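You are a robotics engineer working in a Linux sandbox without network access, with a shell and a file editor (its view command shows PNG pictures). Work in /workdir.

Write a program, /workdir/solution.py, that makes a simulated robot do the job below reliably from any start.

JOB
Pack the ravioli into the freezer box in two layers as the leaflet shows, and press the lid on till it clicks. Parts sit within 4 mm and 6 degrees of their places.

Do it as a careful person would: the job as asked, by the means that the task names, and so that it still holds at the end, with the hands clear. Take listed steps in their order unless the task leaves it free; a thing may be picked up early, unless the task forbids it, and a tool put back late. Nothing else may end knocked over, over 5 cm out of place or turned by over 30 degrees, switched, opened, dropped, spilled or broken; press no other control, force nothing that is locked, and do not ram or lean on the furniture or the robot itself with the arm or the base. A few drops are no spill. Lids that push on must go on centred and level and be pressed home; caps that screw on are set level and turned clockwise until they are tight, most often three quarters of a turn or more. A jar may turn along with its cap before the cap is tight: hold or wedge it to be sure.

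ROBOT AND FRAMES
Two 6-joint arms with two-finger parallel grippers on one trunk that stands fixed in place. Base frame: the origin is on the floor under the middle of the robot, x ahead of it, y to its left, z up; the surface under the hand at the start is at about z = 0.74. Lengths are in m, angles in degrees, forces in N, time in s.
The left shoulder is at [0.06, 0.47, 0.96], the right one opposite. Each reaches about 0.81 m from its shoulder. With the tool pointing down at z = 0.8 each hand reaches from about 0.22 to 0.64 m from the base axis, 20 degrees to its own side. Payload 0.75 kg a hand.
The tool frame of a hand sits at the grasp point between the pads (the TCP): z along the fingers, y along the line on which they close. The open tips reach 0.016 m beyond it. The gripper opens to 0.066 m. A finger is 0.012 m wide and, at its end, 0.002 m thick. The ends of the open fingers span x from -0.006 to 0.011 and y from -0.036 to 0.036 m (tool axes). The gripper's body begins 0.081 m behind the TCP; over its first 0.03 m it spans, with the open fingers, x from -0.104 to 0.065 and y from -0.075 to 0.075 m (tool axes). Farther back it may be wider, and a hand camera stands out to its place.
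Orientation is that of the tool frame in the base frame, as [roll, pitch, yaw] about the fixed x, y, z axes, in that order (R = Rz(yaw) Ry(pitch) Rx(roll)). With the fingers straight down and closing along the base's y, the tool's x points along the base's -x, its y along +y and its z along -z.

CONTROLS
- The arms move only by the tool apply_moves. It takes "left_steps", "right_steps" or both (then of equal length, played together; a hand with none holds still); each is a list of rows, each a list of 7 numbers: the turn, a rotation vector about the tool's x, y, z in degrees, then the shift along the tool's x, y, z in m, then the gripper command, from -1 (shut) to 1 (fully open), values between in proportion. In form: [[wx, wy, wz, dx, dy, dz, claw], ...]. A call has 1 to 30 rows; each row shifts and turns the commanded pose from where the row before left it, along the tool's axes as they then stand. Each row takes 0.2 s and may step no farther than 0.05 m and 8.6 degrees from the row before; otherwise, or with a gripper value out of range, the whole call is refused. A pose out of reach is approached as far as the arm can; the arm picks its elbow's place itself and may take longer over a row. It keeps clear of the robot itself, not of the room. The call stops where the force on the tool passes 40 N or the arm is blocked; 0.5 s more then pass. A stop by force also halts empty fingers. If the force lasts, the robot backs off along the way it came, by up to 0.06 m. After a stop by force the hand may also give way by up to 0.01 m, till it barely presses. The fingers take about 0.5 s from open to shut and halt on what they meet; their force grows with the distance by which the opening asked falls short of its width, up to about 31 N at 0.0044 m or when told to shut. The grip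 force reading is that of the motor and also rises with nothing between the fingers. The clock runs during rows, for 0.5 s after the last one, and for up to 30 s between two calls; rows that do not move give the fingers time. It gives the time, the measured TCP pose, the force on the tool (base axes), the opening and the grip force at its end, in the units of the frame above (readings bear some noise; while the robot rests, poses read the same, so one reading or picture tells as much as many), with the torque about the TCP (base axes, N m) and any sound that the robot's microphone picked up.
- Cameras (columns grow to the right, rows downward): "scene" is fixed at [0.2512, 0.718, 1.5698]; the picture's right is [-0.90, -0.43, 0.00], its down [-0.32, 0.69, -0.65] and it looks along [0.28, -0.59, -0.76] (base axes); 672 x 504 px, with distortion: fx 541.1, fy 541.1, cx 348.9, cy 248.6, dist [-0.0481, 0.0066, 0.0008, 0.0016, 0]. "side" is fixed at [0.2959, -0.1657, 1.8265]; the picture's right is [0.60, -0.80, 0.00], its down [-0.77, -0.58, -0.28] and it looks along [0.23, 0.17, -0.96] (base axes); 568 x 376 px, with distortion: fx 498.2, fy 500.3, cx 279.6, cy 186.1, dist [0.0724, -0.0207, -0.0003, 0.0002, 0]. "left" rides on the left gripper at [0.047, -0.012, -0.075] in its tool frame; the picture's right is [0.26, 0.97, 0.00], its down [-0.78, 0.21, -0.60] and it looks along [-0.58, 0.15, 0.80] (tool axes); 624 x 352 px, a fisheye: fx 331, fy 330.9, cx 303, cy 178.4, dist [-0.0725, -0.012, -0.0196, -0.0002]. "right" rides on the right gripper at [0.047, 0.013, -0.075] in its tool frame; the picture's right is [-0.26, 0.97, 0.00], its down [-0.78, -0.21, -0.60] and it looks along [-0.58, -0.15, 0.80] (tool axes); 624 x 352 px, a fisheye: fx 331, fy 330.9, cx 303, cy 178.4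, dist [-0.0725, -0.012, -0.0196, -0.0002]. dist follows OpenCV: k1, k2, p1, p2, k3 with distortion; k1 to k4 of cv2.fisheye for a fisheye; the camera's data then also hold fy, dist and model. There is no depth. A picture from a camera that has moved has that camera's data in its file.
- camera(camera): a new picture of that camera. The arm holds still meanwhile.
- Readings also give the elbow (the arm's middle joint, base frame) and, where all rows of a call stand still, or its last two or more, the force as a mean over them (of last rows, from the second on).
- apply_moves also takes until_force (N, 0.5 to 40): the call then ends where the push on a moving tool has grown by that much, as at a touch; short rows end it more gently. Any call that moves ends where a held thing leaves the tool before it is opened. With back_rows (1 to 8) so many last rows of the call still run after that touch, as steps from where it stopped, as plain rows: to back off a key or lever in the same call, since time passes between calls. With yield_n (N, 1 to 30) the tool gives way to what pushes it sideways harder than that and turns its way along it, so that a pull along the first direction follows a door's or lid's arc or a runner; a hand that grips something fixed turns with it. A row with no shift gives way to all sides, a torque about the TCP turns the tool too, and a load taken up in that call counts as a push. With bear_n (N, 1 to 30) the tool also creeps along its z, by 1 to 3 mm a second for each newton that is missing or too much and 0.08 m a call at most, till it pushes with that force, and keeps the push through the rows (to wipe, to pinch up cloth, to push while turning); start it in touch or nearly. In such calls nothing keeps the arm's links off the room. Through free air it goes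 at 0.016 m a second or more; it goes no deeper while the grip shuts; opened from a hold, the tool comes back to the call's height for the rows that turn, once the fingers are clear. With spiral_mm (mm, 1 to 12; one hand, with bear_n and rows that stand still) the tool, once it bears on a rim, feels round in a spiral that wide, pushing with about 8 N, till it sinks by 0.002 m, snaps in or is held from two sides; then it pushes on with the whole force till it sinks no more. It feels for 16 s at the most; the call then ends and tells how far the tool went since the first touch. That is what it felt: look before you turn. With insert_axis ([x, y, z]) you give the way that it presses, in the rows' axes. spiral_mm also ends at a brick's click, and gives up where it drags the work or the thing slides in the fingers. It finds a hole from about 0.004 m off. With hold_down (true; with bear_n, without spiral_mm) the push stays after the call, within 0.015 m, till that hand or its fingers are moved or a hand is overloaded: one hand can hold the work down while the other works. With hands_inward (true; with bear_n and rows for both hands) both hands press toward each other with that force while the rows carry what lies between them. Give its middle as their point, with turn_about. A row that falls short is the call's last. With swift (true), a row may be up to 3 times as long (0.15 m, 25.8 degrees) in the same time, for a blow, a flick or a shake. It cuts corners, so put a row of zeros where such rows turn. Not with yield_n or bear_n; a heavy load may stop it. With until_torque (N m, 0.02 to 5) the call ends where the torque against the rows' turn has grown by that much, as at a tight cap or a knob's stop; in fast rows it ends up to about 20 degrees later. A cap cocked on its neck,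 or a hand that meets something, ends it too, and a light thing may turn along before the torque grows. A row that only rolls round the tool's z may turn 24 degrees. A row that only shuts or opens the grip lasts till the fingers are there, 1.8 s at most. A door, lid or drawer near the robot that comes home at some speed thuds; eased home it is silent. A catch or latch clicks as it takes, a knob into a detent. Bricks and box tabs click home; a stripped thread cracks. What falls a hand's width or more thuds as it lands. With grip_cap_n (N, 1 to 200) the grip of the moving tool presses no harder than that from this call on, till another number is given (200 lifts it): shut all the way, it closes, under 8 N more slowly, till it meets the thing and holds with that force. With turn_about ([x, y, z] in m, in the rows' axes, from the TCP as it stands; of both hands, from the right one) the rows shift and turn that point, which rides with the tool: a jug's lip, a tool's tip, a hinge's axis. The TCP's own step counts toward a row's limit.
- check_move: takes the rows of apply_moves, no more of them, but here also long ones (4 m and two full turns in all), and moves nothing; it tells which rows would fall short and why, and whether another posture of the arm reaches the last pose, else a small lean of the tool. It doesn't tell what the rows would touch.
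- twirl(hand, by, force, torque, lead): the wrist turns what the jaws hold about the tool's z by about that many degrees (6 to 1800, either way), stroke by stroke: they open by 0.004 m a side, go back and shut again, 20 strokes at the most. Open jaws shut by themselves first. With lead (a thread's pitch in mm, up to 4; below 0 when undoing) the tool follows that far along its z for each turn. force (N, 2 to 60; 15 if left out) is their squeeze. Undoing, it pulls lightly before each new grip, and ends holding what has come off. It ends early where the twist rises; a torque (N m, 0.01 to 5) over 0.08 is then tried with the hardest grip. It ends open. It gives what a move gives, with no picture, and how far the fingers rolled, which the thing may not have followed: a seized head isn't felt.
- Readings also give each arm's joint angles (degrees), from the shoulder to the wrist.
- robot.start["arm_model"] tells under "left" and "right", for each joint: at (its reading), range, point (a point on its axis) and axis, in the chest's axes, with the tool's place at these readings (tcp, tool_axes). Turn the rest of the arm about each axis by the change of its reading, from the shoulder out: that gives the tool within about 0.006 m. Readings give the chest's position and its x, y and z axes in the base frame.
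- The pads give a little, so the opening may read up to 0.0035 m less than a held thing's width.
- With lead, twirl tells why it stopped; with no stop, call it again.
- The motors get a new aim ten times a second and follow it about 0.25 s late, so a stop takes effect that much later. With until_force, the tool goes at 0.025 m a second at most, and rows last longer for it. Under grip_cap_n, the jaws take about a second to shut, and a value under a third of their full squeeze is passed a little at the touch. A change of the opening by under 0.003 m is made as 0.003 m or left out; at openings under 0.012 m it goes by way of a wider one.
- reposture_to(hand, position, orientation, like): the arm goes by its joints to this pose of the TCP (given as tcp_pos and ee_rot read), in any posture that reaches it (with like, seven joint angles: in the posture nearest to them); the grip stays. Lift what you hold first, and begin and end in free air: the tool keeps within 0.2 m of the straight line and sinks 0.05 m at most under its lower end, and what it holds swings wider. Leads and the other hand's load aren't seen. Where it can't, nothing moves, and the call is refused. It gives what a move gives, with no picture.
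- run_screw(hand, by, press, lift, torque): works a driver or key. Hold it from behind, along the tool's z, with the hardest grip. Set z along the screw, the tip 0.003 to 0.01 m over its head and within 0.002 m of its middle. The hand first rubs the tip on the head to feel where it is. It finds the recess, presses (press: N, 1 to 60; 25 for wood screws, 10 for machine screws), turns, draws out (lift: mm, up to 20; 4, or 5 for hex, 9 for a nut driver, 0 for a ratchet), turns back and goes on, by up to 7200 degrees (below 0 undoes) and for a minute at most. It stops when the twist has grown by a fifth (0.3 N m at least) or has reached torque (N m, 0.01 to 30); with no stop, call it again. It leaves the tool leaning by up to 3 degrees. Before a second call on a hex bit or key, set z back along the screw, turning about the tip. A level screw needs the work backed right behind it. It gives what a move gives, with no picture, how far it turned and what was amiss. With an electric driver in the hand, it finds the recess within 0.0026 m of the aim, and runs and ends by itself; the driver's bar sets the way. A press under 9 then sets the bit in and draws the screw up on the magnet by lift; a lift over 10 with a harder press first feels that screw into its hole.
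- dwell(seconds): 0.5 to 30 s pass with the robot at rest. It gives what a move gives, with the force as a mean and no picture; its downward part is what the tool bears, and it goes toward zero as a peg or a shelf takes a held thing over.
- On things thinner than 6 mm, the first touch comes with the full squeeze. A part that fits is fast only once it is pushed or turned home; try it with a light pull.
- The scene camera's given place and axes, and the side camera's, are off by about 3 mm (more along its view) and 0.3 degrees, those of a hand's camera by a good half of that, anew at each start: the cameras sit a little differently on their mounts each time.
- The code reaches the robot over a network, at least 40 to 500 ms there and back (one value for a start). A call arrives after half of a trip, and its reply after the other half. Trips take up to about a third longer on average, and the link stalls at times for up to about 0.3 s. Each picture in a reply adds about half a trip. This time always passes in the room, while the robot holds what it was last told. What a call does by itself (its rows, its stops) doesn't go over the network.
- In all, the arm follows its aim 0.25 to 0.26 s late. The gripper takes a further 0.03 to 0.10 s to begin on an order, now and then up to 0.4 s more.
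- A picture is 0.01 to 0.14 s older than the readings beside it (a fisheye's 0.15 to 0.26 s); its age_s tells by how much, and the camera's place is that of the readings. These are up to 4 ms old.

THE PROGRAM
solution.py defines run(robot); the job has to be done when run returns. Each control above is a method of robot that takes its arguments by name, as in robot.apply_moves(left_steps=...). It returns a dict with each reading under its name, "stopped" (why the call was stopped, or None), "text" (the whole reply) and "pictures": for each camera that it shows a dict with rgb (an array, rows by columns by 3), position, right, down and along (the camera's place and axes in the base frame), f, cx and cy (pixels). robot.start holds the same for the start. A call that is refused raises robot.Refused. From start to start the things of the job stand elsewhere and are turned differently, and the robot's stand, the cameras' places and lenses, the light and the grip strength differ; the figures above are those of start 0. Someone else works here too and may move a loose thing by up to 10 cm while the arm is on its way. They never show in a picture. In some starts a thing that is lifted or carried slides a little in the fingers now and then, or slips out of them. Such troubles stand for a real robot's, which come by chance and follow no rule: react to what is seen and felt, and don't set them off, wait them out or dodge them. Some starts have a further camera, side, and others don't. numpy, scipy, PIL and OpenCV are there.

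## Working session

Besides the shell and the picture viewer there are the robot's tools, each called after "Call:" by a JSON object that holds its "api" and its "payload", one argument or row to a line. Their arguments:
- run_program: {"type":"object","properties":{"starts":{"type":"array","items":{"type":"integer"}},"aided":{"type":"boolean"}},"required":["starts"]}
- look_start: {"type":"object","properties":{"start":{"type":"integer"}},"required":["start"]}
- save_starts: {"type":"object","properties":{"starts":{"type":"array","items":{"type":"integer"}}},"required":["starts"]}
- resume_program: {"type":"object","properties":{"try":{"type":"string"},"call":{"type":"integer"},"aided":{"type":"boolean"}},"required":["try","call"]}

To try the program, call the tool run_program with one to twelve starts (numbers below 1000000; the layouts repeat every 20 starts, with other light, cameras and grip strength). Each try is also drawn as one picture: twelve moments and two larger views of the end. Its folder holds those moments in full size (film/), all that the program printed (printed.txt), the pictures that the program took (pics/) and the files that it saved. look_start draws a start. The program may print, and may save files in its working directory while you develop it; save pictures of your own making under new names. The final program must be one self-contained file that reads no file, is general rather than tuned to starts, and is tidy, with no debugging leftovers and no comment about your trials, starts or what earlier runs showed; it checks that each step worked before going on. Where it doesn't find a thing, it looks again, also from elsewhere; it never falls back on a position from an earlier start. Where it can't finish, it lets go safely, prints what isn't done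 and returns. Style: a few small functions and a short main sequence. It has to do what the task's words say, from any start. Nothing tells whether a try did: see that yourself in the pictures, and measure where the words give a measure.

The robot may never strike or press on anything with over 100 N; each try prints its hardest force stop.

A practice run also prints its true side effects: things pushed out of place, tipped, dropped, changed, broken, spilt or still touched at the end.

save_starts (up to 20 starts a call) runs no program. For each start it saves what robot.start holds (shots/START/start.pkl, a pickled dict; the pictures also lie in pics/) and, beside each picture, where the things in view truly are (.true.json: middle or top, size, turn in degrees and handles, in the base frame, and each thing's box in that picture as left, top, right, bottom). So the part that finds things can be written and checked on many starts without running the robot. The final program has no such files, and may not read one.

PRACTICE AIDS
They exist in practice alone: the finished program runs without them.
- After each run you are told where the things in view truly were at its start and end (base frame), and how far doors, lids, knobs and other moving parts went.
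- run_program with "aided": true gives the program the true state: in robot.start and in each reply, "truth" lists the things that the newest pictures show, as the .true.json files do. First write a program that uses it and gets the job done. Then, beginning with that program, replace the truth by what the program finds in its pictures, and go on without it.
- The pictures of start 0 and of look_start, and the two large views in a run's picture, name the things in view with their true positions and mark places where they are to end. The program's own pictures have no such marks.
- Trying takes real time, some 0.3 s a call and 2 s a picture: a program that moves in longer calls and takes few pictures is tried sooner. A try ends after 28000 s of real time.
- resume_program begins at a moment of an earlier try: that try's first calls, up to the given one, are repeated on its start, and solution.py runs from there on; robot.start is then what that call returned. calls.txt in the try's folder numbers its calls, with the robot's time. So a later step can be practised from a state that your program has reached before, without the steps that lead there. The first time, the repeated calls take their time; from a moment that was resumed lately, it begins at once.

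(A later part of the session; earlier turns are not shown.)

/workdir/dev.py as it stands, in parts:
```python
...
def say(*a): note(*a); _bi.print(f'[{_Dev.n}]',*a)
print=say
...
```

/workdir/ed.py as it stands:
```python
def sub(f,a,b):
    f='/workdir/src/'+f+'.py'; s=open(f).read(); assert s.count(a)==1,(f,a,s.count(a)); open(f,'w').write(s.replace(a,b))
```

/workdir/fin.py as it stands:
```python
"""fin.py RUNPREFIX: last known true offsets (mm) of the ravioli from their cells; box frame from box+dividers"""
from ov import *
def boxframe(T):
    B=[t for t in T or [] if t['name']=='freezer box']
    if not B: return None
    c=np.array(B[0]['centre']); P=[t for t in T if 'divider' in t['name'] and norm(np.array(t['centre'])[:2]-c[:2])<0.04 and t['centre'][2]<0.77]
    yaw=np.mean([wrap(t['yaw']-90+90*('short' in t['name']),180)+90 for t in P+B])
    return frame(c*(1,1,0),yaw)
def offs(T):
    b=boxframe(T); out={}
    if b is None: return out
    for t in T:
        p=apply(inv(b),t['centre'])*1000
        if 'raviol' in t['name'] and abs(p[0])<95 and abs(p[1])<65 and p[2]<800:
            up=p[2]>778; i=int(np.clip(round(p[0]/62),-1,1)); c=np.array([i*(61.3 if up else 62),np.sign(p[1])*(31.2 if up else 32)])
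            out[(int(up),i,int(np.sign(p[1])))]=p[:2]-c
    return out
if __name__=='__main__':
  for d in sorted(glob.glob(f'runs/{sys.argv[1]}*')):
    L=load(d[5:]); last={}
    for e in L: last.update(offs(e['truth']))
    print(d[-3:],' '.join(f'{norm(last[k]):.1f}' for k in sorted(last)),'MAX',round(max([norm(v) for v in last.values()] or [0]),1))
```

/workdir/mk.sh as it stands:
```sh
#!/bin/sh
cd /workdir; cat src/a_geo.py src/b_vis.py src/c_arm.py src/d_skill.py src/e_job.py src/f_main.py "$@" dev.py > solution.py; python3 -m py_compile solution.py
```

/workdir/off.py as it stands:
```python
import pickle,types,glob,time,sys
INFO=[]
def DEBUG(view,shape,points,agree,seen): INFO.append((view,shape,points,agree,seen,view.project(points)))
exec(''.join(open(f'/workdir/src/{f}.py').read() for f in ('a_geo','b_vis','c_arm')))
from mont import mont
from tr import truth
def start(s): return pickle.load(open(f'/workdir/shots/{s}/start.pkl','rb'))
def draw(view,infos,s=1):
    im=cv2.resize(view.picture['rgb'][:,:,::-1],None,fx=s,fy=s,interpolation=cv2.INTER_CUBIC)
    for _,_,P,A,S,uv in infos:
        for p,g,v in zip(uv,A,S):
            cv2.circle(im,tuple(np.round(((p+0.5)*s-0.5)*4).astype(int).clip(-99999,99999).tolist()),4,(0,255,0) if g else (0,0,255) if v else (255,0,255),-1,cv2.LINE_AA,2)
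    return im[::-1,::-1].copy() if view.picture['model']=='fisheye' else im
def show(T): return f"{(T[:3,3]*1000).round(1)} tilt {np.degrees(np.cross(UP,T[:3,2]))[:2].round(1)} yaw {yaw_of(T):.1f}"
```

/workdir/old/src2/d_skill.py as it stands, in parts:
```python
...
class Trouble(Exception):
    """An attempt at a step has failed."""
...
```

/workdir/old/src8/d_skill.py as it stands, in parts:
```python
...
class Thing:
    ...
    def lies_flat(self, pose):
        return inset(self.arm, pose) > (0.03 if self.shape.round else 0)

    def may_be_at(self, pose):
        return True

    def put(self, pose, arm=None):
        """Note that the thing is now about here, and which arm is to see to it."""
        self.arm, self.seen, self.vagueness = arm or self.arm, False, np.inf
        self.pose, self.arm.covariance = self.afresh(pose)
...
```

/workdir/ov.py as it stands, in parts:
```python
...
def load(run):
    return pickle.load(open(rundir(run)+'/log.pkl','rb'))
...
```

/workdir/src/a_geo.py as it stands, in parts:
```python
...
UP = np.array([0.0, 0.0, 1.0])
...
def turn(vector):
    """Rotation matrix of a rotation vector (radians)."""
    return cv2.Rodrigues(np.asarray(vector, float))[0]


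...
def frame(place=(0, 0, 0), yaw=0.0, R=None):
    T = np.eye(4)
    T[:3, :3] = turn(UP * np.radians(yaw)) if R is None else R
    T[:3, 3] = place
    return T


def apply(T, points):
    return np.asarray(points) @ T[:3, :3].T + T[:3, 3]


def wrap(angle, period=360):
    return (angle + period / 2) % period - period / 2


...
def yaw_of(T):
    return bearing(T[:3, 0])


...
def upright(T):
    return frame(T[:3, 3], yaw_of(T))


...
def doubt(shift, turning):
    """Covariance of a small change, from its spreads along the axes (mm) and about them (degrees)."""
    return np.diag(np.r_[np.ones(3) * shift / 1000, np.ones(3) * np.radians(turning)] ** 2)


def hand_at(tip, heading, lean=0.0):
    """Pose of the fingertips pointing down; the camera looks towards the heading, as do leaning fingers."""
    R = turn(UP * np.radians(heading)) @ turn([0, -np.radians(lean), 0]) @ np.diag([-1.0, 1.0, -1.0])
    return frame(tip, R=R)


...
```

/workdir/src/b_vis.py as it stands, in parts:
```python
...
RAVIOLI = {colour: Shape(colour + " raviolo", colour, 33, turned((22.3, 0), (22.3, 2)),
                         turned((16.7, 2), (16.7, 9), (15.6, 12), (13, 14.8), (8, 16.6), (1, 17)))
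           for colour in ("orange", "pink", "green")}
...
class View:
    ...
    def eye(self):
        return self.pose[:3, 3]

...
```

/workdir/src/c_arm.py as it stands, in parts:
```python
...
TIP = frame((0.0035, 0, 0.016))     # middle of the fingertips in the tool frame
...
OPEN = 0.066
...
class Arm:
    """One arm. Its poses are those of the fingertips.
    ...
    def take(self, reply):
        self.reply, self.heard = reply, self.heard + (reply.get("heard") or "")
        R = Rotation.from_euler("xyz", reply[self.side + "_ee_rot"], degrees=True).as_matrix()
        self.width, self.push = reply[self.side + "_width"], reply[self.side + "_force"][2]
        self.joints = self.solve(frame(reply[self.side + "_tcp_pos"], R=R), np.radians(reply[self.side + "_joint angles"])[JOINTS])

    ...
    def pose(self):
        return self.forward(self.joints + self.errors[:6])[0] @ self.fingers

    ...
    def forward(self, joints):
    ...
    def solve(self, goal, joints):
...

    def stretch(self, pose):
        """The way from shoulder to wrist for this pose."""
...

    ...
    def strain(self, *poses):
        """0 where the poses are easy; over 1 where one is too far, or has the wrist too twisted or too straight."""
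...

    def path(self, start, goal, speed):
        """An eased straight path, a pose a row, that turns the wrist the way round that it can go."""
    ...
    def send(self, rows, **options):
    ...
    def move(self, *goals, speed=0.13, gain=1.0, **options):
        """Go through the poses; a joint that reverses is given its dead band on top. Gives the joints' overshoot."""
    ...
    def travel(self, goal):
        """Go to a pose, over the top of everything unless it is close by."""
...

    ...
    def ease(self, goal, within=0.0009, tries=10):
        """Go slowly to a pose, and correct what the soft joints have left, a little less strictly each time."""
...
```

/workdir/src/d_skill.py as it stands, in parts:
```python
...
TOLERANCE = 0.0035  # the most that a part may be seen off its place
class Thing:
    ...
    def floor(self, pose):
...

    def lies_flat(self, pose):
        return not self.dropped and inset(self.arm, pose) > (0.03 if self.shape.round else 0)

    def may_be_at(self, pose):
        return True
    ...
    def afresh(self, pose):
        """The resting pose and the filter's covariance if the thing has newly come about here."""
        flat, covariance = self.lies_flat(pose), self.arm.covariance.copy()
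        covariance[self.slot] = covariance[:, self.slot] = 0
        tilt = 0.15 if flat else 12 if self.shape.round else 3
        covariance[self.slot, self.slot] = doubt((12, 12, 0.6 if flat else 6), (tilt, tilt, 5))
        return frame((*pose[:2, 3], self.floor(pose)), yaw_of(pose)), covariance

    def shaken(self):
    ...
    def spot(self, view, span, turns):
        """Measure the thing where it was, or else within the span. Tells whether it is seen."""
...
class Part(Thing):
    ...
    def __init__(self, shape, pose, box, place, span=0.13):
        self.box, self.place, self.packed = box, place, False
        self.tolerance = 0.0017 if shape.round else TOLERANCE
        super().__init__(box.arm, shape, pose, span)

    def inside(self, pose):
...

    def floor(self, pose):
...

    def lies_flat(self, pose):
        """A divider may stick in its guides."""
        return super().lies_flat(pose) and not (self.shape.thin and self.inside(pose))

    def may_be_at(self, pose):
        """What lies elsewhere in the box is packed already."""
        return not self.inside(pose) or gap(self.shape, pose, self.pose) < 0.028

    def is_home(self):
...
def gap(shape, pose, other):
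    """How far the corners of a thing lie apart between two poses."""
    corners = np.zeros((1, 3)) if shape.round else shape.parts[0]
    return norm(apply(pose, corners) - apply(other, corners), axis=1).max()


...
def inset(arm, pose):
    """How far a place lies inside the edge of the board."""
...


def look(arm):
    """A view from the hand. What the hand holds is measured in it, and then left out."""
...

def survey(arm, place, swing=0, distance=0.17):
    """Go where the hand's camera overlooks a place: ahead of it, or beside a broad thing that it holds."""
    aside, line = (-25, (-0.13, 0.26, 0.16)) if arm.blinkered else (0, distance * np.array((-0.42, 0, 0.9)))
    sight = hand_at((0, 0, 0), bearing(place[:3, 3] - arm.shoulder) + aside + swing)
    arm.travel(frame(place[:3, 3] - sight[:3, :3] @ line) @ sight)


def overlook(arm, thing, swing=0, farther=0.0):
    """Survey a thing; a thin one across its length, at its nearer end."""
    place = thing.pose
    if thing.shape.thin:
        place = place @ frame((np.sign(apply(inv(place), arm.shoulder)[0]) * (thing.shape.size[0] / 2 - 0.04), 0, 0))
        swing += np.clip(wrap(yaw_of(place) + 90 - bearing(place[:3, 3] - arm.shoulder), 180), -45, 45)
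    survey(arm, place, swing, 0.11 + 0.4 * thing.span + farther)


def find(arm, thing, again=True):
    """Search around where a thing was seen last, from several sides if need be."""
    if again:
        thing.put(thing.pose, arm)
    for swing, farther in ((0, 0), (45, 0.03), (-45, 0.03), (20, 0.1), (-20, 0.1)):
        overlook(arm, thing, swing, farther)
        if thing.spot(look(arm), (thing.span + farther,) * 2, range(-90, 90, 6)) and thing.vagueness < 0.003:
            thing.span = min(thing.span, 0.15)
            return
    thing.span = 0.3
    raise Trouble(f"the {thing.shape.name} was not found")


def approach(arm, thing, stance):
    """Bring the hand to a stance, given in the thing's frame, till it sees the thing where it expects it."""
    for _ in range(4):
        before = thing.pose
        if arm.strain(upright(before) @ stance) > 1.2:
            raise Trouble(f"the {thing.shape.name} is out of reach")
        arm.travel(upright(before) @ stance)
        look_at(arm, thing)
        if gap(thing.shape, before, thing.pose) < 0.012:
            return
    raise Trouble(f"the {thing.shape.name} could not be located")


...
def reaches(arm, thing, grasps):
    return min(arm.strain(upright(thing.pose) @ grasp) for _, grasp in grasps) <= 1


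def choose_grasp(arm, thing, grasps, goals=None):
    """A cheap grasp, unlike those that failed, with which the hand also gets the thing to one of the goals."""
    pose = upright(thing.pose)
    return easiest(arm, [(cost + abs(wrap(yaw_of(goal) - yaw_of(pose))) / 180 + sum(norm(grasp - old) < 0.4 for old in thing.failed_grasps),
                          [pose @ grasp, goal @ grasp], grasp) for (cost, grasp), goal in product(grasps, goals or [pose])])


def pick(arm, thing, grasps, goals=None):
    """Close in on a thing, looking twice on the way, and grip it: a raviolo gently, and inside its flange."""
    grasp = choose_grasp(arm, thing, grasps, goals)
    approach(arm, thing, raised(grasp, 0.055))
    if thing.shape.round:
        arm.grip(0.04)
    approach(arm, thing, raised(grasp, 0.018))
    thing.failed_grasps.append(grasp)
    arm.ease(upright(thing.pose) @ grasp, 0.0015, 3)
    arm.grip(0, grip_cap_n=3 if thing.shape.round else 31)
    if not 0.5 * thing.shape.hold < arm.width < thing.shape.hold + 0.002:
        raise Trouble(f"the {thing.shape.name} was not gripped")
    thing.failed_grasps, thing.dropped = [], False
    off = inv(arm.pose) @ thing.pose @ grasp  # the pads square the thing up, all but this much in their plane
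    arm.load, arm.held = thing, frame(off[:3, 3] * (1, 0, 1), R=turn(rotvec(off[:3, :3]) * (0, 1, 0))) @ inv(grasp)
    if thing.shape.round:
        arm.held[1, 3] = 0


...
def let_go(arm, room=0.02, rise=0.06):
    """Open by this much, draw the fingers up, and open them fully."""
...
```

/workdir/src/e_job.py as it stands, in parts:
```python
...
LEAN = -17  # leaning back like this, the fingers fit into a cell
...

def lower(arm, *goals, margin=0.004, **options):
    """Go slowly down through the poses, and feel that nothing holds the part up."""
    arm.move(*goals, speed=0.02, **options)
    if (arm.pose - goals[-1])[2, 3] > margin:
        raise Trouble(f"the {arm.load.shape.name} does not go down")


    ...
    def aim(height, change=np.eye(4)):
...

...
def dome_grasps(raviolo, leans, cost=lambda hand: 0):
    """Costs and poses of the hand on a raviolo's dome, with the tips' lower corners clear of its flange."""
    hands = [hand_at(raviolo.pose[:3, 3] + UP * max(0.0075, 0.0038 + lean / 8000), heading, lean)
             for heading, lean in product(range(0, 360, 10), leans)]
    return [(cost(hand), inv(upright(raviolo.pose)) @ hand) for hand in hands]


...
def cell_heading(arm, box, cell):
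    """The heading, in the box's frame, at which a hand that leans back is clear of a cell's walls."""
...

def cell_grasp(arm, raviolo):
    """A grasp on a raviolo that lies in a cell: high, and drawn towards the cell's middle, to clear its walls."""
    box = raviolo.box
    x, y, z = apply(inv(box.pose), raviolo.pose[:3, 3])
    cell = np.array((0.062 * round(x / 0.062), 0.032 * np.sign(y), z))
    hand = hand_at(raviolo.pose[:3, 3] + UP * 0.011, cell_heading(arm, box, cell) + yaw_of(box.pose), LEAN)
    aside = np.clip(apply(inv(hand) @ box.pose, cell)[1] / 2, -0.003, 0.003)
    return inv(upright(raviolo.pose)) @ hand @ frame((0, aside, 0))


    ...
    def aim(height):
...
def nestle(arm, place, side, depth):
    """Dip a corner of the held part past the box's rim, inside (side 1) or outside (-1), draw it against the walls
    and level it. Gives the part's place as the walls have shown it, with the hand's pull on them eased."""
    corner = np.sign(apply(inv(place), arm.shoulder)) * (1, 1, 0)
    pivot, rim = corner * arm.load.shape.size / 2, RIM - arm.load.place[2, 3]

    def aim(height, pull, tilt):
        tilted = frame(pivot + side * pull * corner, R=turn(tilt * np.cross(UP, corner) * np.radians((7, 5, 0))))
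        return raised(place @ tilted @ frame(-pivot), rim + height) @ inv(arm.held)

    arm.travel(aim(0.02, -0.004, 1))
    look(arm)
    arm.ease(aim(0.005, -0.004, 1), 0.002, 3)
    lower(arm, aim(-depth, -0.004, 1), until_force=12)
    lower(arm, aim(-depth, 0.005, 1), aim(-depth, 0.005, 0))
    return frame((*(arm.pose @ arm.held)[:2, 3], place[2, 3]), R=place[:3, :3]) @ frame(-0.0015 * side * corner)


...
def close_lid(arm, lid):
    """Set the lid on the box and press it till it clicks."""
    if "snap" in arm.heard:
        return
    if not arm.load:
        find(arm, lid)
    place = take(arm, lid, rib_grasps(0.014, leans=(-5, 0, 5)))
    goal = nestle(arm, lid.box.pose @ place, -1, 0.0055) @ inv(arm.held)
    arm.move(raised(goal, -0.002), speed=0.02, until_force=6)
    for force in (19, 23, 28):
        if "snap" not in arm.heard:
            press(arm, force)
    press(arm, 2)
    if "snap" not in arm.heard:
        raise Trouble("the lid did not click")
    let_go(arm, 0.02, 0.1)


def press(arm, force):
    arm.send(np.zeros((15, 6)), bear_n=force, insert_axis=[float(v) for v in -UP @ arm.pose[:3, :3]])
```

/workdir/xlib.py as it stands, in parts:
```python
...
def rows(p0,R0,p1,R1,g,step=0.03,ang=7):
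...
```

```bash
cd /workdir && python3 - <<'E'
from ed import sub
# --- priors
sub('d_skill','''        return not self.dropped and inset(self.arm, pose) > (0.03 if self.shape.round else 0)

''','''        return inset(self.arm, pose) > (0.03 if self.shape.round else 0)

    @property
    def base(self):
        """The frame that grasps are given in. A round thing's tilt is too unsure to be followed."""
        return upright(self.pose) if self.shape.round else self.pose

''')
sub('d_skill','''        flat, covariance = self.lies_flat(pose), self.arm.covariance.copy()
        covariance[self.slot] = covariance[:, self.slot] = 0
        tilt = 0.15 if flat else 12 if self.shape.round else 3
        covariance[self.slot, self.slot] = doubt((12, 12, 0.6 if flat else 6), (tilt, tilt, 5))
        return frame((*pose[:2, 3], self.floor(pose)), yaw_of(pose)), covariance
''','''        rest, covariance = frame((*pose[:2, 3], self.floor(pose)), yaw_of(pose)), self.arm.covariance.copy()
        height, roll, pitch = ((0.6, 0.15, 0.15) if self.lies_flat(pose) and not self.dropped else
                               (6, 12, 12) if self.shape.round else (20, 5, 15) if self.dropped else (6, 2, 3))
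        axes = block_diag(rest[:3, :3], rest[:3, :3])
        covariance[self.slot] = covariance[:, self.slot] = 0
        covariance[self.slot, self.slot] = axes @ doubt((12, 12, height), (roll, pitch, 5)) @ axes.T
        return rest, covariance
''')
sub('d_skill','''        return super().lies_flat(pose) and not (self.shape.thin and self.inside(pose))
''','''        return not self.shape.thin if self.inside(pose) else super().lies_flat(pose)
''')
sub('d_skill','''        return not self.inside(pose) or gap(self.shape, pose, self.pose) < 0.028
''','''        return self.shape.broad or not self.inside(pose) or gap(self.shape, pose, self.pose) < 0.032
''')
sub('d_skill','''    """How far the corners of a thing lie apart between two poses."""
    corners = np.zeros((1, 3)) if shape.round else shape.parts[0]
    return norm(apply(pose, corners) - apply(other, corners), axis=1).max()
''','''    """How far the corners of a thing lie apart between two poses; height counts half."""
    corners = np.zeros((1, 3)) if shape.round else shape.parts[0]
    return norm((apply(pose, corners) - apply(other, corners)) * (1, 1, 0.5), axis=1).max()
''')
sub('d_skill','0.0017 if shape.round','0.002 if shape.round')
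sub('d_skill','''        if arm.strain(upright(before) @ stance) > 1.2:
            raise Trouble(f"the {thing.shape.name} is out of reach")
        arm.travel(upright(before) @ stance)
''','''        if arm.strain(thing.base @ stance) > 1.2:
            raise Trouble(f"the {thing.shape.name} is out of reach")
        arm.travel(thing.base @ stance)
''')
sub('d_skill','arm.strain(upright(thing.pose) @ grasp)','arm.strain(thing.base @ grasp)')
sub('d_skill','    pose = upright(thing.pose)\n','    pose = thing.base\n')
sub('d_skill','arm.ease(upright(thing.pose) @ grasp, 0.0015, 3)','arm.ease(thing.base @ grasp, 0.0015, 3)')
sub('e_job','inv(upright(raviolo.pose)) @ hand) for hand','inv(raviolo.base) @ hand) for hand')
# --- find
sub('d_skill','''def survey(arm, place, swing=0, distance=0.17):
    """Go where the hand's camera overlooks a place: ahead of it, or beside a broad thing that it holds."""
    aside, line = (-25, (-0.13, 0.26, 0.16)) if arm.blinkered else (0, distance * np.array((-0.42, 0, 0.9)))
''','''def survey(arm, place, swing=0, distance=0.17, back=0.0):
    """Go where the hand's camera overlooks a place: ahead of it, or beside a broad thing that it holds."""
    aside, line = (-25, (-0.13, 0.26, 0.16)) if arm.blinkered else (0, (-0.42 * distance - back, 0, 0.9 * distance))
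''')
sub('d_skill','0.11 + 0.4 * thing.span + farther)','0.11 + 0.4 * thing.span + farther, 0.6 * farther)')
sub('d_skill','''    for swing, farther in ((0, 0), (45, 0.03), (-45, 0.03), (20, 0.1), (-20, 0.1)):
        overlook(arm, thing, swing, farther)
        if thing.spot(look(arm), (thing.span + farther,) * 2, range(-90, 90, 6)) and thing.vagueness < 0.003:
            thing.span = min(thing.span, 0.15)
            return
''','''    for swing, wider in ((0, 0), (45, 0.03), (-45, 0.03), (20, 0.1), (-20, 0.1), (0, 0.03)):
        farther = 0 if thing.seen else wider
        overlook(arm, thing, swing, farther)
        if thing.spot(look(arm), (thing.span + farther,) * 2, range(-90, 90, 6)):
            thing.span = min(thing.span, 0.15)
            if thing.vagueness < 0.003:
                return
''')
# --- nestle, press
sub('e_job','''    lower(arm, aim(-depth, 0.005, 1), aim(-depth, 0.005, 0))
''','''    lower(arm, aim(-depth, 0.002, 1), aim(-depth, 0.0055, 0), speed=0.008)
''')
sub('e_job','''def lower(arm, *goals, margin=0.004, **options):
    """Go slowly down through the poses, and feel that nothing holds the part up."""
    arm.move(*goals, speed=0.02, **options)
''','''def lower(arm, *goals, margin=0.004, speed=0.02, **options):
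    """Go slowly down through the poses, and feel that nothing holds the part up."""
    arm.move(*goals, speed=speed, **options)
''')
sub('e_job','for force in (19, 23, 28):','for force in (17, 21, 26):')
sub('e_job','''    arm.send(np.zeros((15, 6)), bear_n=force, insert_axis=[float(v) for v in -UP @ arm.pose[:3, :3]])
''','''    """Bear down, along the line on which the soft shoulder and elbow give way, so that the hand doesn't skid."""
    soft = arm.forward(arm.joints)[1][:3, 1:3]
    axis = -soft @ soft[2] @ arm.pose[:3, :3]
    arm.send(np.zeros((15, 6)), bear_n=force, insert_axis=[float(v) for v in axis / norm(axis)])
''')
# --- ravioli
sub('e_job','''    x, y, z = apply(inv(box.pose), raviolo.pose[:3, 3])
    cell = np.array((0.062 * round(x / 0.062), 0.032 * np.sign(y), z))
    hand = hand_at(raviolo.pose[:3, 3] + UP * 0.011, cell_heading(arm, box, cell) + yaw_of(box.pose), LEAN)
    aside = np.clip(apply(inv(hand) @ box.pose, cell)[1] / 2, -0.003, 0.003)
    return inv(upright(raviolo.pose)) @ hand @ frame((0, aside, 0))
''','''    x, y, z = place = apply(inv(box.pose), raviolo.pose[:3, 3])
    cell = np.array((0.062 * round(x / 0.062), 0.032 * np.sign(y), z))
    tips = place + np.clip(0.7 * (cell - place), -0.003, 0.003) + UP * 0.011
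    return inv(raviolo.base) @ box.pose @ hand_at(tips, cell_heading(arm, box, cell), LEAN)
''')
E
sed -n '/^def pick/,/^def lift/p' src/d_skill.py; grep -n "misfit.*raviolo" runs/024*/dev.txt | awk '{print}' | python3 -c "
import sys,re,numpy as np
for l in sys.stdin:
    v=np.array(re.search(r'\[(.*?)\]',l).group(1).split(),float)
    if np.hypot(*v[:2])>1.7 or abs(v[2])>3: print(l[5:].strip()[:130])
"
```

```text
def pick(arm, thing, grasps, goals=None):
    """Close in on a thing, looking twice on the way, and grip it: a raviolo gently, and inside its flange."""
    grasp = choose_grasp(arm, thing, grasps, goals)
    approach(arm, thing, raised(grasp, 0.055))
    if thing.shape.round:
        arm.grip(0.04)
    approach(arm, thing, raised(grasp, 0.018))
    thing.failed_grasps.append(grasp)
    arm.ease(thing.base @ grasp, 0.0015, 3)
    arm.grip(0, grip_cap_n=3 if thing.shape.round else 31)
    if not 0.5 * thing.shape.hold < arm.width < thing.shape.hold + 0.002:
        raise Trouble(f"the {thing.shape.name} was not gripped")
    thing.failed_grasps, thing.dropped = [], False
    off = inv(arm.pose) @ thing.pose @ grasp  # the pads square the thing up, all but this much in their plane
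    arm.load, arm.held = thing, frame(off[:3, 3] * (1, 0, 1), R=turn(rotvec(off[:3, :3]) * (0, 1, 0))) @ inv(grasp)
    if thing.shape.round:
        arm.held[1, 3] = 0


def lift(arm):
024_start120/dev.txt:257:misfit orange raviolo [219.6 170.6  -3.9] t[-0.  0.] y-159.2
024_start123/dev.txt:213:misfit orange raviolo [351.5 150.9  -3.7] t[-0.8 -0.5] y-147.7
024_start123/dev.txt:236:misfit orange raviolo [352.4 150.1  -3. ] t[-0.9  0.4] y-147.7
024_start123/dev.txt:368:misfit orange raviolo [ 2.1  0.6 -0.4] t[-0.  0.] y-90.5
024_start123/dev.txt:375:misfit orange raviolo [ 1.8 -0.6 -0.2] t[0. 0.] y-90.4
024_start123/dev.txt:484:misfit orange raviolo [ 1.8 -0.2 -0.1] t[-0.  0.] y-61.3
024_start123/dev.txt:776:misfit green raviolo [ 2.1  0.3 -0.1] t[-0.  0.] y168.6
024_start123/dev.txt:783:misfit green raviolo [ 2.1 -0.1 -0.1] t[-0.  0.] y168.9
024_start123/dev.txt:935:misfit green raviolo [ 1.5 -1.2  0.1] t[-0. -0.] y-151.5
024_start123/dev.txt:942:misfit green raviolo [ 1.2 -1.7 -0.1] t[-0.  0.] y-151.1
024_start123/dev.txt:966:misfit green raviolo [ 1.3 -1.7  0.1] t[-0.  0.] y-151.1
024_start123/dev.txt:973:misfit green raviolo [ 1.1 -1.5 -0.1] t[-0.  0.] y-150.7
024_start137/dev.txt:224:misfit orange raviolo [ 2.7 -0.1 -0.2] t[-0.  0.] y-101.5
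024_start137/dev.txt:231:misfit orange raviolo [ 1.8 -0.7 -1.4] t[5.7 0.7] y-101.4
024_start137/dev.txt:308:misfit orange raviolo [324.7  62.7  -4.7] t[1.5 0.8] y-72.8
024_start137/dev.txt:684:misfit pink raviolo [ 1.8 -1.2  0.1] t[ 0. -0.] y-161.1
024_start137/dev.txt:691:misfit pink raviolo [ 2.2 -1.9 -0. ] t[0. 0.] y-161.0
024_start137/dev.txt:978:misfit green raviolo [ 2. -1.  0.] t[ 0. -0.] y-137.1
024_start137/dev.txt:985:misfit green raviolo [ 2.  -1.2 -0. ] t[-0.  0.] y-137.1
024_start138/dev.txt:223:misfit orange raviolo [ 1.5 -1.4 -0.2] t[ 0. -0.] y141.2
024_start138/dev.txt:233:misfit orange raviolo [ 1.9 -1.5 -0.2] t[0. 0.] y141.9
024_start138/dev.txt:269:misfit orange raviolo [ 1.6 -1.1 -0.2] t[0. 0.] y142.2
024_start138/dev.txt:507:misfit orange raviolo [ 2.7 -1.7 -0.3] t[-0.  0.] y166.5
024_start138/dev.txt:514:misfit orange raviolo [ 2.4 -1.1 -1.6] t[7.  1.9] y166.1
024_start138/dev.txt:532:misfit orange raviolo [ 2.6 -0.8 -1.5] t[7.2 1.9] y166.4
024_start138/dev.txt:550:misfit orange raviolo [ 1.9 -0.2 -1.4] t[7.8 1.5] y166.6
024_start138/dev.txt:873:misfit green raviolo [1.  1.5 0.1] t[ 0. -0.] y-159.2
024_start138/dev.txt:880:misfit green raviolo [ 2.   0.5 -0.1] t[0. 0.] y-159.0
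024_start138/dev.txt:1041:misfit green raviolo [ 1.2 -2.5  0. ] t[ 0. -0.] y-153.5
024_start138/dev.txt:1048:misfit green raviolo [ 1.4 -2.4 -0.1] t[0. 0.] y-153.5
024_start138/dev.txt:1074:misfit green raviolo [ 2.  -0.4  0. ] t[0. 0.] y-153.3
024_start138/dev.txt:1081:misfit green raviolo [ 1.7 -0.2 -0.1] t[0. 0.] y-153.2
024_start139/dev.txt:198:misfit orange raviolo [282.7 154.9  -3.6] t[-0.   0.9] y-53.8
024_start139/dev.txt:342:misfit orange raviolo [ 0.9 -2.4 -0.3] t[-0.  0.] y-112.1
024_start139/dev.txt:349:misfit orange raviolo [ 1.8 -2.  -0.2] t[0. 0.] y-111.9
024_start139/dev.txt:487:misfit orange raviolo [ 1.5 -3.5 -0.3] t[0. 0.] y-172.4
024_start139/dev.txt:497:misfit orange raviolo [ 2.1 -4.  -0.2] t[0. 0.] y-172.3
024_start139/dev.txt:711:misfit pink raviolo [442.  213.8 -39.3] t[-11.7  -2.8] y-90.9
024_start139/dev.txt:729:misfit pink raviolo [441.2 216.5 -37.7] t[-12.2  -3.6] y-89.6
024_start140/dev.txt:223:misfit orange raviolo [-0.1 -2.  -0.3] t[0.1 0.2] y-145.3
024_start140/dev.txt:230:misfit orange raviolo [ 0.1 -2.8 -0.2] t[0. 0.] y-144.6
024_start140/dev.txt:256:misfit orange raviolo [ 0.9 -3.4 -0.3] t[0. 0.] y-144.1
024_start140/dev.txt:263:misfit orange raviolo [ 0.8 -3.5 -0.2] t[0. 0.] y-143.8
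024_start140/dev.txt:403:misfit orange raviolo [ 1.7 -1.2 -0.2] t[0. 0.] y-109.0
024_start140/dev.txt:413:misfit orange raviolo [ 2.2 -1.5 -0.2] t[0. 0.] y-108.7
024_start140/dev.txt:440:misfit orange raviolo [ 1.7 -0.7 -0.2] t[-0.  0.] y-108.3
024_start140/dev.txt:556:misfit orange raviolo [ 0.1 -2.4 -0.2] t[-0.  0.] y-174.1
024_start140/dev.txt:566:misfit orange raviolo [-0.1 -3.  -0.2] t[0. 0.] y-173.8
024_start140/dev.txt:1032:misfit green raviolo [ 0.8 -2.1 -0. ] t[ 0. -0.] y165.8
024_start140/dev.txt:1039:misfit green raviolo [ 1.1 -1.9 -0. ] t[-0.  0.] y166.0
024_start140/dev.txt:1067:misfit green raviolo [-1.  -1.4 -0. ] t[-0. -0.] y165.8
024_start141/dev.txt:318:misfit orange raviolo [191.1  65.1  -4.1] t[0. 0.] y-144.4
024_start141/dev.txt:633:misfit pink raviolo [-0.1 -2.1  0.1] t[ 0. -0.] y-118.6
024_start141/dev.txt:640:misfit pink raviolo [ 0.1 -3.2  0. ] t[0. 0.] y-118.8
024_start141/dev.txt:864:misfit green raviolo [ 0.6 -2.1 -0. ] t[0. 0.] y-168.2
024_start141/dev.txt:871:misfit green raviolo [ 0.6 -2.8 -0.1] t[0. 0.] y-168.3
024_start142/dev.txt:380:misfit orange raviolo [-1.   2.  -0.3] t[-0.1  0.1] y-103.4
024_start142/dev.txt:449:misfit orange raviolo [ 0.7  1.9 -0.3] t[-0.  0.] y-87.1
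024_start142/dev.txt:772:misfit green raviolo [0.6 4.4 0.2] t[ 0. -0.] y-97.6
024_start142/dev.txt:779:misfit green raviolo [ 0.8  3.6 -0.2] t[0. 0.] y-97.4
024_start144/dev.txt:309:misfit orange raviolo [188.2  83.4  -4. ] t[-0.  0.] y-137.5
024_start144/dev.txt:336:misfit orange raviolo [ 1.4 -2.5 -0.2] t[-0.  0.] y177.2
024_start144/dev.txt:346:misfit orange raviolo [ 1.8 -2.7 -0.2] t[-0.  0.] y177.5
024_start144/dev.txt:371:misfit orange raviolo [ 1.4 -2.  -0.2] t[-0.  0.] y177.8
024_start144/dev.txt:378:misfit orange raviolo [ 1.4 -2.1 -0.2] t[-0.  0.] y178.0
024_start144/dev.txt:404:misfit orange raviolo [ 0.8 -2.2 -0.2] t[-0.  0.] y178.4
024_start144/dev.txt:411:misfit orange raviolo [ 1.1 -2.4 -0.2] t[0. 0.] y178.6
024_start144/dev.txt:439:misfit orange raviolo [ 1.8 -2.4 -0.2] t[-0.  0.] y178.8
024_start144/dev.txt:446:misfit orange raviolo [ 2.1 -2.6 -0.2] t[0. 0.] y179.2
024_start144/dev.txt:585:misfit orange raviolo [-0.3 -2.3 -0.2] t[0.  0.1] y-88.9
024_start144/dev.txt:595:misfit orange raviolo [-0.1 -2.4 -0.2] t[0. 0.] y-88.7
024_start144/dev.txt:784:misfit pink raviolo [ 0.6 -2.3  0.1] t[0.1 0. ] y-112.6
024_start144/dev.txt:791:misfit pink raviolo [ 0.4 -2.4 -0. ] t[-0.  0.] y-112.5
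024_start150/dev.txt:285:misfit orange raviolo [ 0.5 -2.1 -0.4] t[0. 0.] y-65.6
024_start150/dev.txt:295:misfit orange raviolo [ 1.2 -4.1 -1.7] t[19.6 -1. ] y-64.3
024_start150/dev.txt:930:misfit green raviolo [-1.6  1.4 -0.1] t[ 0.1 -0. ] y164.7
024_start150/dev.txt:937:misfit green raviolo [-1.6  0.8 -0.1] t[0. 0.] y164.9
```

```bash
cd /workdir && cat lay.py; cat > t57.py <<'E'
from ov import *
import re
np.set_printoptions(precision=2,suppress=True,linewidth=200)
R=[]
for d in sorted(sum((glob.glob(f'runs/{r}*') for r in sys.argv[1:]),[])):
    run=d[5:]; L=load(run); lines=open(d+'/dev.txt').read().split('\n'); at=None
    for i,l in enumerate(lines):
        if l.startswith('at '): at=np.array(re.search(r'\[(.*?)\]',l).group(1).split(),float); hd=None
        if at is not None and hd is None and 'grip#' in l: hd=float(re.search(r'hd (\S+)',l).group(1))
        if l.startswith('misfit') and 'raviolo' in l and at is not None:
            m=np.array(re.search(r'\[(.*?)\]',l).group(1).split(),float); c=int(re.search(r'spot#(\d+)',lines[i-1]).group(1))
            E=[e for e in L if e['call']==c and e.get('chosen')]; b=[e for e in E if e['shape']=='box'][0]; r=[e for e in E if 'rav' in e['shape']][0]
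            T=r['truth']; B=[t for t in T if t['name']=='freezer box']
            if not B: at=None; continue
            Bf=frame(B[0]['centre'],B[0]['yaw']); 
            if abs(wrap(B[0]['yaw']-yaw_of(b['T'])))>90: Bf=Bf@frame(yaw=180)
            q=apply(inv(b['T']),r['T'][:3,3]); up=q[2]>0.02; cell=np.array([round(q[0]/0.062)*(0.0613 if up else 0.062),np.sign(q[1])*(0.0312 if up else 0.032)])
            P=[apply(inv(Bf),t['centre'])[:2] for t in T if r['shape'] in t['name']]
            p=min(P,key=lambda p:norm(p-cell)); tr=(p-cell)*1000
            if norm(tr)<8:
                Rb=b['T'][:2,:2]; Rh=turn(UP*np.radians(hd))[:2,:2].T@Rb
                R.append((*(Rb@at[:2]),*(Rb@m[:2]),*(Rb@tr),*(Rh@at[:2]),*(Rh@m[:2]),*(Rh@tr),*(Rb@np.sign(cell.round(3))).round(),up,int(d[-3:])))
            at=None
A=np.array(R); print(len(A)); print('base: at, seen, true | hand: at, seen, true'); print(A[:,:12].mean(0)); print(A[:,:12].std(0))
print('seen-true',(A[:,2:4]-A[:,4:6]).mean(0),(A[:,2:4]-A[:,4:6]).std(0),'hand',(A[:,8:10]-A[:,10:12]).mean(0),(A[:,8:10]-A[:,10:12]).std(0))
for k in sorted(set(map(tuple,A[:,12:14]))):
    s=(A[:,12:14]==k).all(1); print(k,s.sum(),A[s,:12].mean(0),A[s,4:6].std(0))
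for k in sorted(set(A[:,15])):
    s=A[:,15]==k; print(k,s.sum(),A[s,:12].mean(0),A[s,4:6].std(0))
E
python3 t57.py 024
```

```text
"""lay.py PREFIX: per lay: 'at' and misfit in hand axes (forward, left), true offset"""
from fin import *
import re
rows=[]
for d in sorted(glob.glob(f'runs/{sys.argv[1]}*')):
    L=open(d+'/dev.txt').read().split('\n'); P={e['call']:e['truth'] for e in load(d[5:])}
    for i,l in enumerate(L):
        if not l.startswith('at ['): continue
        at=np.array(re.search(r'\[(.*?)\]',l)[1].split(),float); tilt=np.array(re.search(r't\[(.*?)\]',l[3:])[1].split(),float)
        mv=[x for x in L[i-4:i] if 'mv#' in x][-1]; hd=float(re.search(r'hd (\S+)',mv)[1]); st=float(mv.split()[-1]); goal=np.array(re.search(r'to \[(.*?)\]',mv)[1].split(),float)
        S=L[i:i+9]; mis=[x for x in S if x.startswith('misfit')]; bx=[x for x in S if 'spot#' in x and ' box ' in x]
        if not mis or not bx: continue
        m=np.array(re.search(r'\[(.*?)\]',mis[0])[1].split(),float); yaw=float(re.search(r'\] y(\S+)',bx[0])[1]); call=int(re.search(r'#(\d+)',bx[0])[1])
        B=np.array(re.search(r'box +\[(.*?)\]',bx[0])[1].split(),float); binn=np.array(re.search(r'inn\[(.*?)\]',bx[0])[1].split(),float)
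        R=turn(UP*np.radians(yaw-hd)); Rw=turn(UP*np.radians(-hd)); yb=wrap(yaw-90,180)+90
        c=turn(UP*np.radians(-yb))@(goal-B); up=int(goal[2]>780); key=(up,int(np.clip(round(c[0]/62),-1,1)),int(np.sign(c[1])))
        tr=offs(P.get(call)).get(key); tr=(turn(UP*np.radians(yb-hd))@np.r_[tr,0])[:2] if tr is not None else np.full(2,np.nan)
        rows.append((key,d[-3:],call,round(wrap(hd-yb)),st,(R@at),(R@m)[:2],tr,(Rw@binn)[:2]))
if __name__=='__main__':
    for r in sorted(rows,key=lambda r:r[:2]):
        if norm(r[6])>float(sys.argv[2]) or norm(r[7])>float(sys.argv[2])+0.5: print(*r[:5],'at',r[5].round(1),'mis',r[6].round(1),'true',r[7].round(1),'box',r[8].round(1))
    for key in sorted({r[0] for r in rows}):
        A=[r for r in rows if r[0]==key]; f=lambda k:(np.nanmean([r[k] for r in A],0).round(1),np.nanstd([r[k] for r in A],0).round(1))
        print(key,len(A),'hd',round(np.mean([r[3]%360 for r in A])),'at',*f(5),'mis',*f(6),'true',*f(7),'box',*f(8))
134
base: at, seen, true | hand: at, seen, true
[ 0.02 -0.01  0.45  0.28  0.19  0.29 -0.03 -0.04 -0.26 -0.41 -0.18 -0.23]
[0.49 0.46 1.1  0.89 1.14 0.91 0.49 0.46 1.07 0.96 1.1  0.97]
seen-true [ 0.27 -0.01] [0.59 0.57] hand [-0.08 -0.17] [0.53 0.65]
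(np.float64(-1.0), np.float64(-1.0)) 19 [ 0.14 -0.01  0.59 -0.04  0.41  0.13  0.09 -0.1   0.38 -0.44  0.38 -0.19] [0.75 0.78]
(np.float64(-1.0), np.float64(-0.0)) 21 [-0.14  0.01  0.28 -0.12  0.14  0.09 -0.15  0.01  0.26 -0.03  0.11  0.15] [0.8  0.66]
(np.float64(-1.0), np.float64(1.0)) 17 [-0.03 -0.16 -0.35 -0.17 -0.45  0.02  0.09 -0.13 -0.13 -0.37 -0.34 -0.31] [0.82 0.73]
(np.float64(1.0), np.float64(-1.0)) 22 [-0.06 -0.02  0.67  0.4   0.06  0.15  0.03  0.05 -0.19 -0.75  0.06 -0.15] [1.41 1.02]
(np.float64(1.0), np.float64(0.0)) 27 [ 0.2   0.08  0.81  0.62  0.53  0.45 -0.19 -0.1  -0.7  -0.71 -0.44 -0.51] [1.21 0.85]
(np.float64(1.0), np.float64(1.0)) 28 [-0.01 -0.01  0.48  0.66  0.22  0.66  0.01 -0.01 -0.81 -0.12 -0.63 -0.3 ] [1.26 1.04]
120.0 11 [-0.04 -0.2   0.18 -0.49  0.07 -0.25 -0.25 -0.03 -0.12  0.25 -0.46  0.3 ] [0.74 0.49]
123.0 12 [-0.08  0.25  0.14  0.97 -0.17  1.03  0.05 -0.   -0.25 -0.76 -0.25 -0.75] [1.06 0.89]
137.0 14 [ 0.01  0.31  0.09  0.87 -0.53  0.71  0.19 -0.17  0.25 -1.06  0.51 -0.49] [0.74 0.87]
138.0 14 [ 0.06 -0.21  0.5   0.64  0.07  0.68  0.03 -0.09  0.11 -0.96  0.07 -0.78] [0.72 0.63]
139.0 13 [-0.04 -0.22  0.65  0.13  0.49  0.31 -0.23  0.01 -0.79 -0.29 -0.57 -0.29] [1.12 0.83]
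140.0 16 [ 0.09 -0.17  1.11  0.23  0.9   0.03 -0.19 -0.19 -0.98 -0.74 -0.86 -0.73] [1.06 0.86]
141.0 12 [-0.02 -0.01  0.81  0.03  0.47  0.11  0.07  0.07 -0.77 -0.12 -0.71 -0.11] [0.98 0.74]
142.0 13 [ 0.03  0.18 -0.84  0.3  -0.85  0.11  0.04 -0.08  0.84 -0.47  0.97 -0.03] [1.37 0.61]
144.0 17 [ 0.04  0.01  1.17  0.26  0.83  0.44 -0.04  0.   -1.27 -0.01 -1.   -0.01] [1.05 0.8 ]
150.0 12 [ 0.15 -0.01  0.36 -0.31  0.26 -0.44  0.05  0.12  0.81  0.27  0.76  0.81] [0.97 1.13]
```

```bash
cd /workdir && python3 - <<'E'
from ed import sub
sub('d_skill','''        self.tolerance = 0.002 if shape.round else TOLERANCE
''','''        self.tolerance, self.drift = 0.002 if shape.round else TOLERANCE, np.zeros(3)
''')
sub('d_skill','''    def is_home(self):
        off = inv(self.box.pose @ self.place) @ self.pose
''','''    @property
    def misfit(self):
        return inv(self.box.pose @ self.place) @ self.pose

    def is_home(self):
        off = self.misfit
''')
sub('e_job','''    """Leave a part in its place, and see that it sits right. Each miss makes the check a little milder."""''','''    """Leave a part in its place, and see that it sits right. A miss is allowed for next time."""''')
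sub('e_job','''        part.tolerance = min(part.tolerance + 0.0003, TOLERANCE)
''','''        part.drift = np.clip(part.drift + 0.6 * part.misfit[:3, 3] * (1, 1, 0), -0.002, 0.002)
        part.tolerance = min(part.tolerance + 0.0003, TOLERANCE)
''')
sub('e_job','box, cell = raviolo.box, raviolo.place[:3, 3]\n','box, cell = raviolo.box, raviolo.place[:3, 3] - raviolo.drift\n')
sub('d_skill','''    arm.move(goal, speed=0.04)
    let_go(arm)
''','''    arm.move(goal, speed=0.025, until_force=12)
    let_go(arm)
''')
E
cat e2.py; cat > t58.py <<'E'
from off import *
exec(open('src/d_skill.py').read()); exec(open('src/e_job.py').read())
np.set_printoptions(precision=2,suppress=True,linewidth=200)
class Rb: pass
r=Rb(); r.start=start(0)
lo=np.array([-175,-104,2,-175,-105,-175]); hi=np.array([175,70,178,175,126,175])
for side,places in (('left',[(0.44,0.16),(0.44,0.36),(0.55,0.16),(0.55,0.36),(0.28,0.13),(0.27,0.42),(0.27,0.0)]),('right',[(0.28,-0.15),(0.33,-0.41),(0.38,-0.7),(0.48,-0.45),(0.28,0.05)])):
    A=Arm(r,side,frame((0.45,0,0.752))); j0=A.joints.copy()
    for p in places:
        out=[]
        for span in (0.3,0.06):
          for swing,far in ((0,0),(45,.03),(-45,.03),(20,.1),(-20,.1)):
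            A.joints=j0.copy(); G=[]
            A.travel=G.append
            th=Rb(); th.pose=frame((*p,0.752)); th.shape=RAVIOLI['pink']; th.span=span
            overlook(A,th,swing,far); j=j0
            for T in A.path(A.pose,G[0],0.05): j=A.solve(T@inv(TIP),j)
            d=np.degrees(j); out.append((np.minimum(d-lo,hi-d).min(),np.minimum(d-lo,hi-d).argmin(),norm(A.stretch(G[0])[:2])))
        out=np.array(out); print(side,p,'margin',out[:,0].round(),'joint',out[out[:,0].argmin(),1],'radius',out[:,2].min().round(2))
A=Arm(r,'right',np.eye(4)); j=A.joints
for T in A.path(A.pose,hand_at((0.55,-0.4,0.81),90),0.05): j=A.solve(T@inv(TIP),j)
soft=A.forward(j)[1][:3,1:3]; a=-soft@soft[2]; print(a/norm(a))
E
python3 t58.py
```

```text
def wanted(name): return 'room' in name or 'box' in name or 'divider' in name
left (0.44, 0.16) margin [50. 44. 44. 36. 36. 48. 51. 51. 52. 52.] joint 4.0 radius 0.31
left (0.44, 0.36) margin [54. 48. 48. 34. 34. 61. 63. 63. 53. 53.] joint 4.0 radius 0.22
left (0.55, 0.16) margin [41. 34. 34. 33. 33. 31. 33. 33. 46. 46.] joint 1.0 radius 0.4
left (0.55, 0.36) margin [49. 43. 43. 36. 36. 46. 49. 49. 51. 51.] joint 4.0 radius 0.33
left (0.28, 0.13) margin [53. 48. 48. 35. 35. 62. 63. 63. 53. 53.] joint 4.0 radius 0.23
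left (0.27, 0.42) margin [35. 41. 41. 19. 19. 27. 31. 31. 33. 33.] joint 4.0 radius 0.07
left (0.27, 0.0) margin [48. 42. 42. 36. 36. 44. 46. 46. 51. 51.] joint 4.0 radius 0.34
right (0.28, -0.15) margin [54. 48. 48. 34. 34. 60. 62. 62. 52. 52.] joint 4.0 radius 0.22
right (0.33, -0.41) margin [42. 46. 46. 25. 25. 37. 41. 41. 38. 38.] joint 4.0 radius 0.11
right (0.38, -0.7) margin [54. 48. 48. 34. 34. 61. 63. 63. 53. 53.] joint 4.0 radius 0.22
right (0.48, -0.45) margin [53. 47. 47. 35. 35. 60. 63. 63. 53. 53.] joint 4.0 radius 0.25
right (0.28, 0.05) margin [43. 36. 36. 34. 34. 34. 36. 36. 47. 47.] joint 4.0 radius 0.39
[-0.44 -0.07 -0.9 ]
```

```bash
cd /workdir && cat > inj.py <<'E'


# ======================= dev: injected drops
_J=dict(rng=None,left=None,thing=None,done=set(),n={})
_send0=Arm.send
def _sendj(s,rows,**o):
    if _J['rng'] is None: _J['rng']=np.random.default_rng(int(abs(s.robot.start['left_tcp_pos'][0])*1e4)+SEED)
    if s.load is None: 
        if _J['thing'] is not None and _J['thing'][0] is s: _J['thing']=None
        return _send0(s,rows,**o)
    if _J['thing'] is None or _J['thing'][1] is not s.load:
        _J['thing']=(s,s.load); name=s.load.shape.name.split()[-1]+s.side[0]; p,lo,hi=DROPS.get(name,(0,0,0))
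        if name=='lidr' and s.load.pose[2,3]>0.747: p*=0.3; hi=0.4
        _J['left']=_J['rng'].uniform(lo,hi) if _J['rng'].random()<p and id(s.load) not in _J['done'] else 1e9
    run_=np.cumsum([norm(r[3:6]) for r in rows])
    if run_[-1]>_J['left'] and not o:
        n=int(np.searchsorted(run_,_J['left']))+1; _J['left']=1e9; _J['done'].add(id(s.load))
        _send0(s,rows[:n]); say('   INJECT',s.load.shape.name,s.side,'at',(s.pose[:3,3]*1000).round(), 'in box frame',(apply(inv(getattr(s.load,'box',s.load).pose),s.pose[:3,3])*1000).round())
        s.take(s.robot.apply_moves(**{s.side+'_steps':[[0.,0.,0.,0.,0.,0.,min(1.,2*(s.width+0.012)/OPEN-1)]]*5}))
        return _send0(s,np.zeros((6,6)))
    _J['left']-=run_[-1]
    return _send0(s,rows,**o)
Arm.send=_sendj
def _count(name):
    _J['n'][name]=_J['n'].get(name,0)+1; return _J['n'][name]
E
cat > e3.py <<'E'
SEED=1
DROPS={'raviolor':(0.6,0.1,0.55),'shelfr':(0.6,0.1,0.8),'lidr':(0.6,0.1,1.0),'boxr':(0.3,0.02,0.3)}
def wanted(name): return _count(name)<={'orange raviolo':3,'pink raviolo':1,'green raviolo':1}.get(name,9)
E
./mk.sh inj.py e3.py
```

```text
(no output)
```

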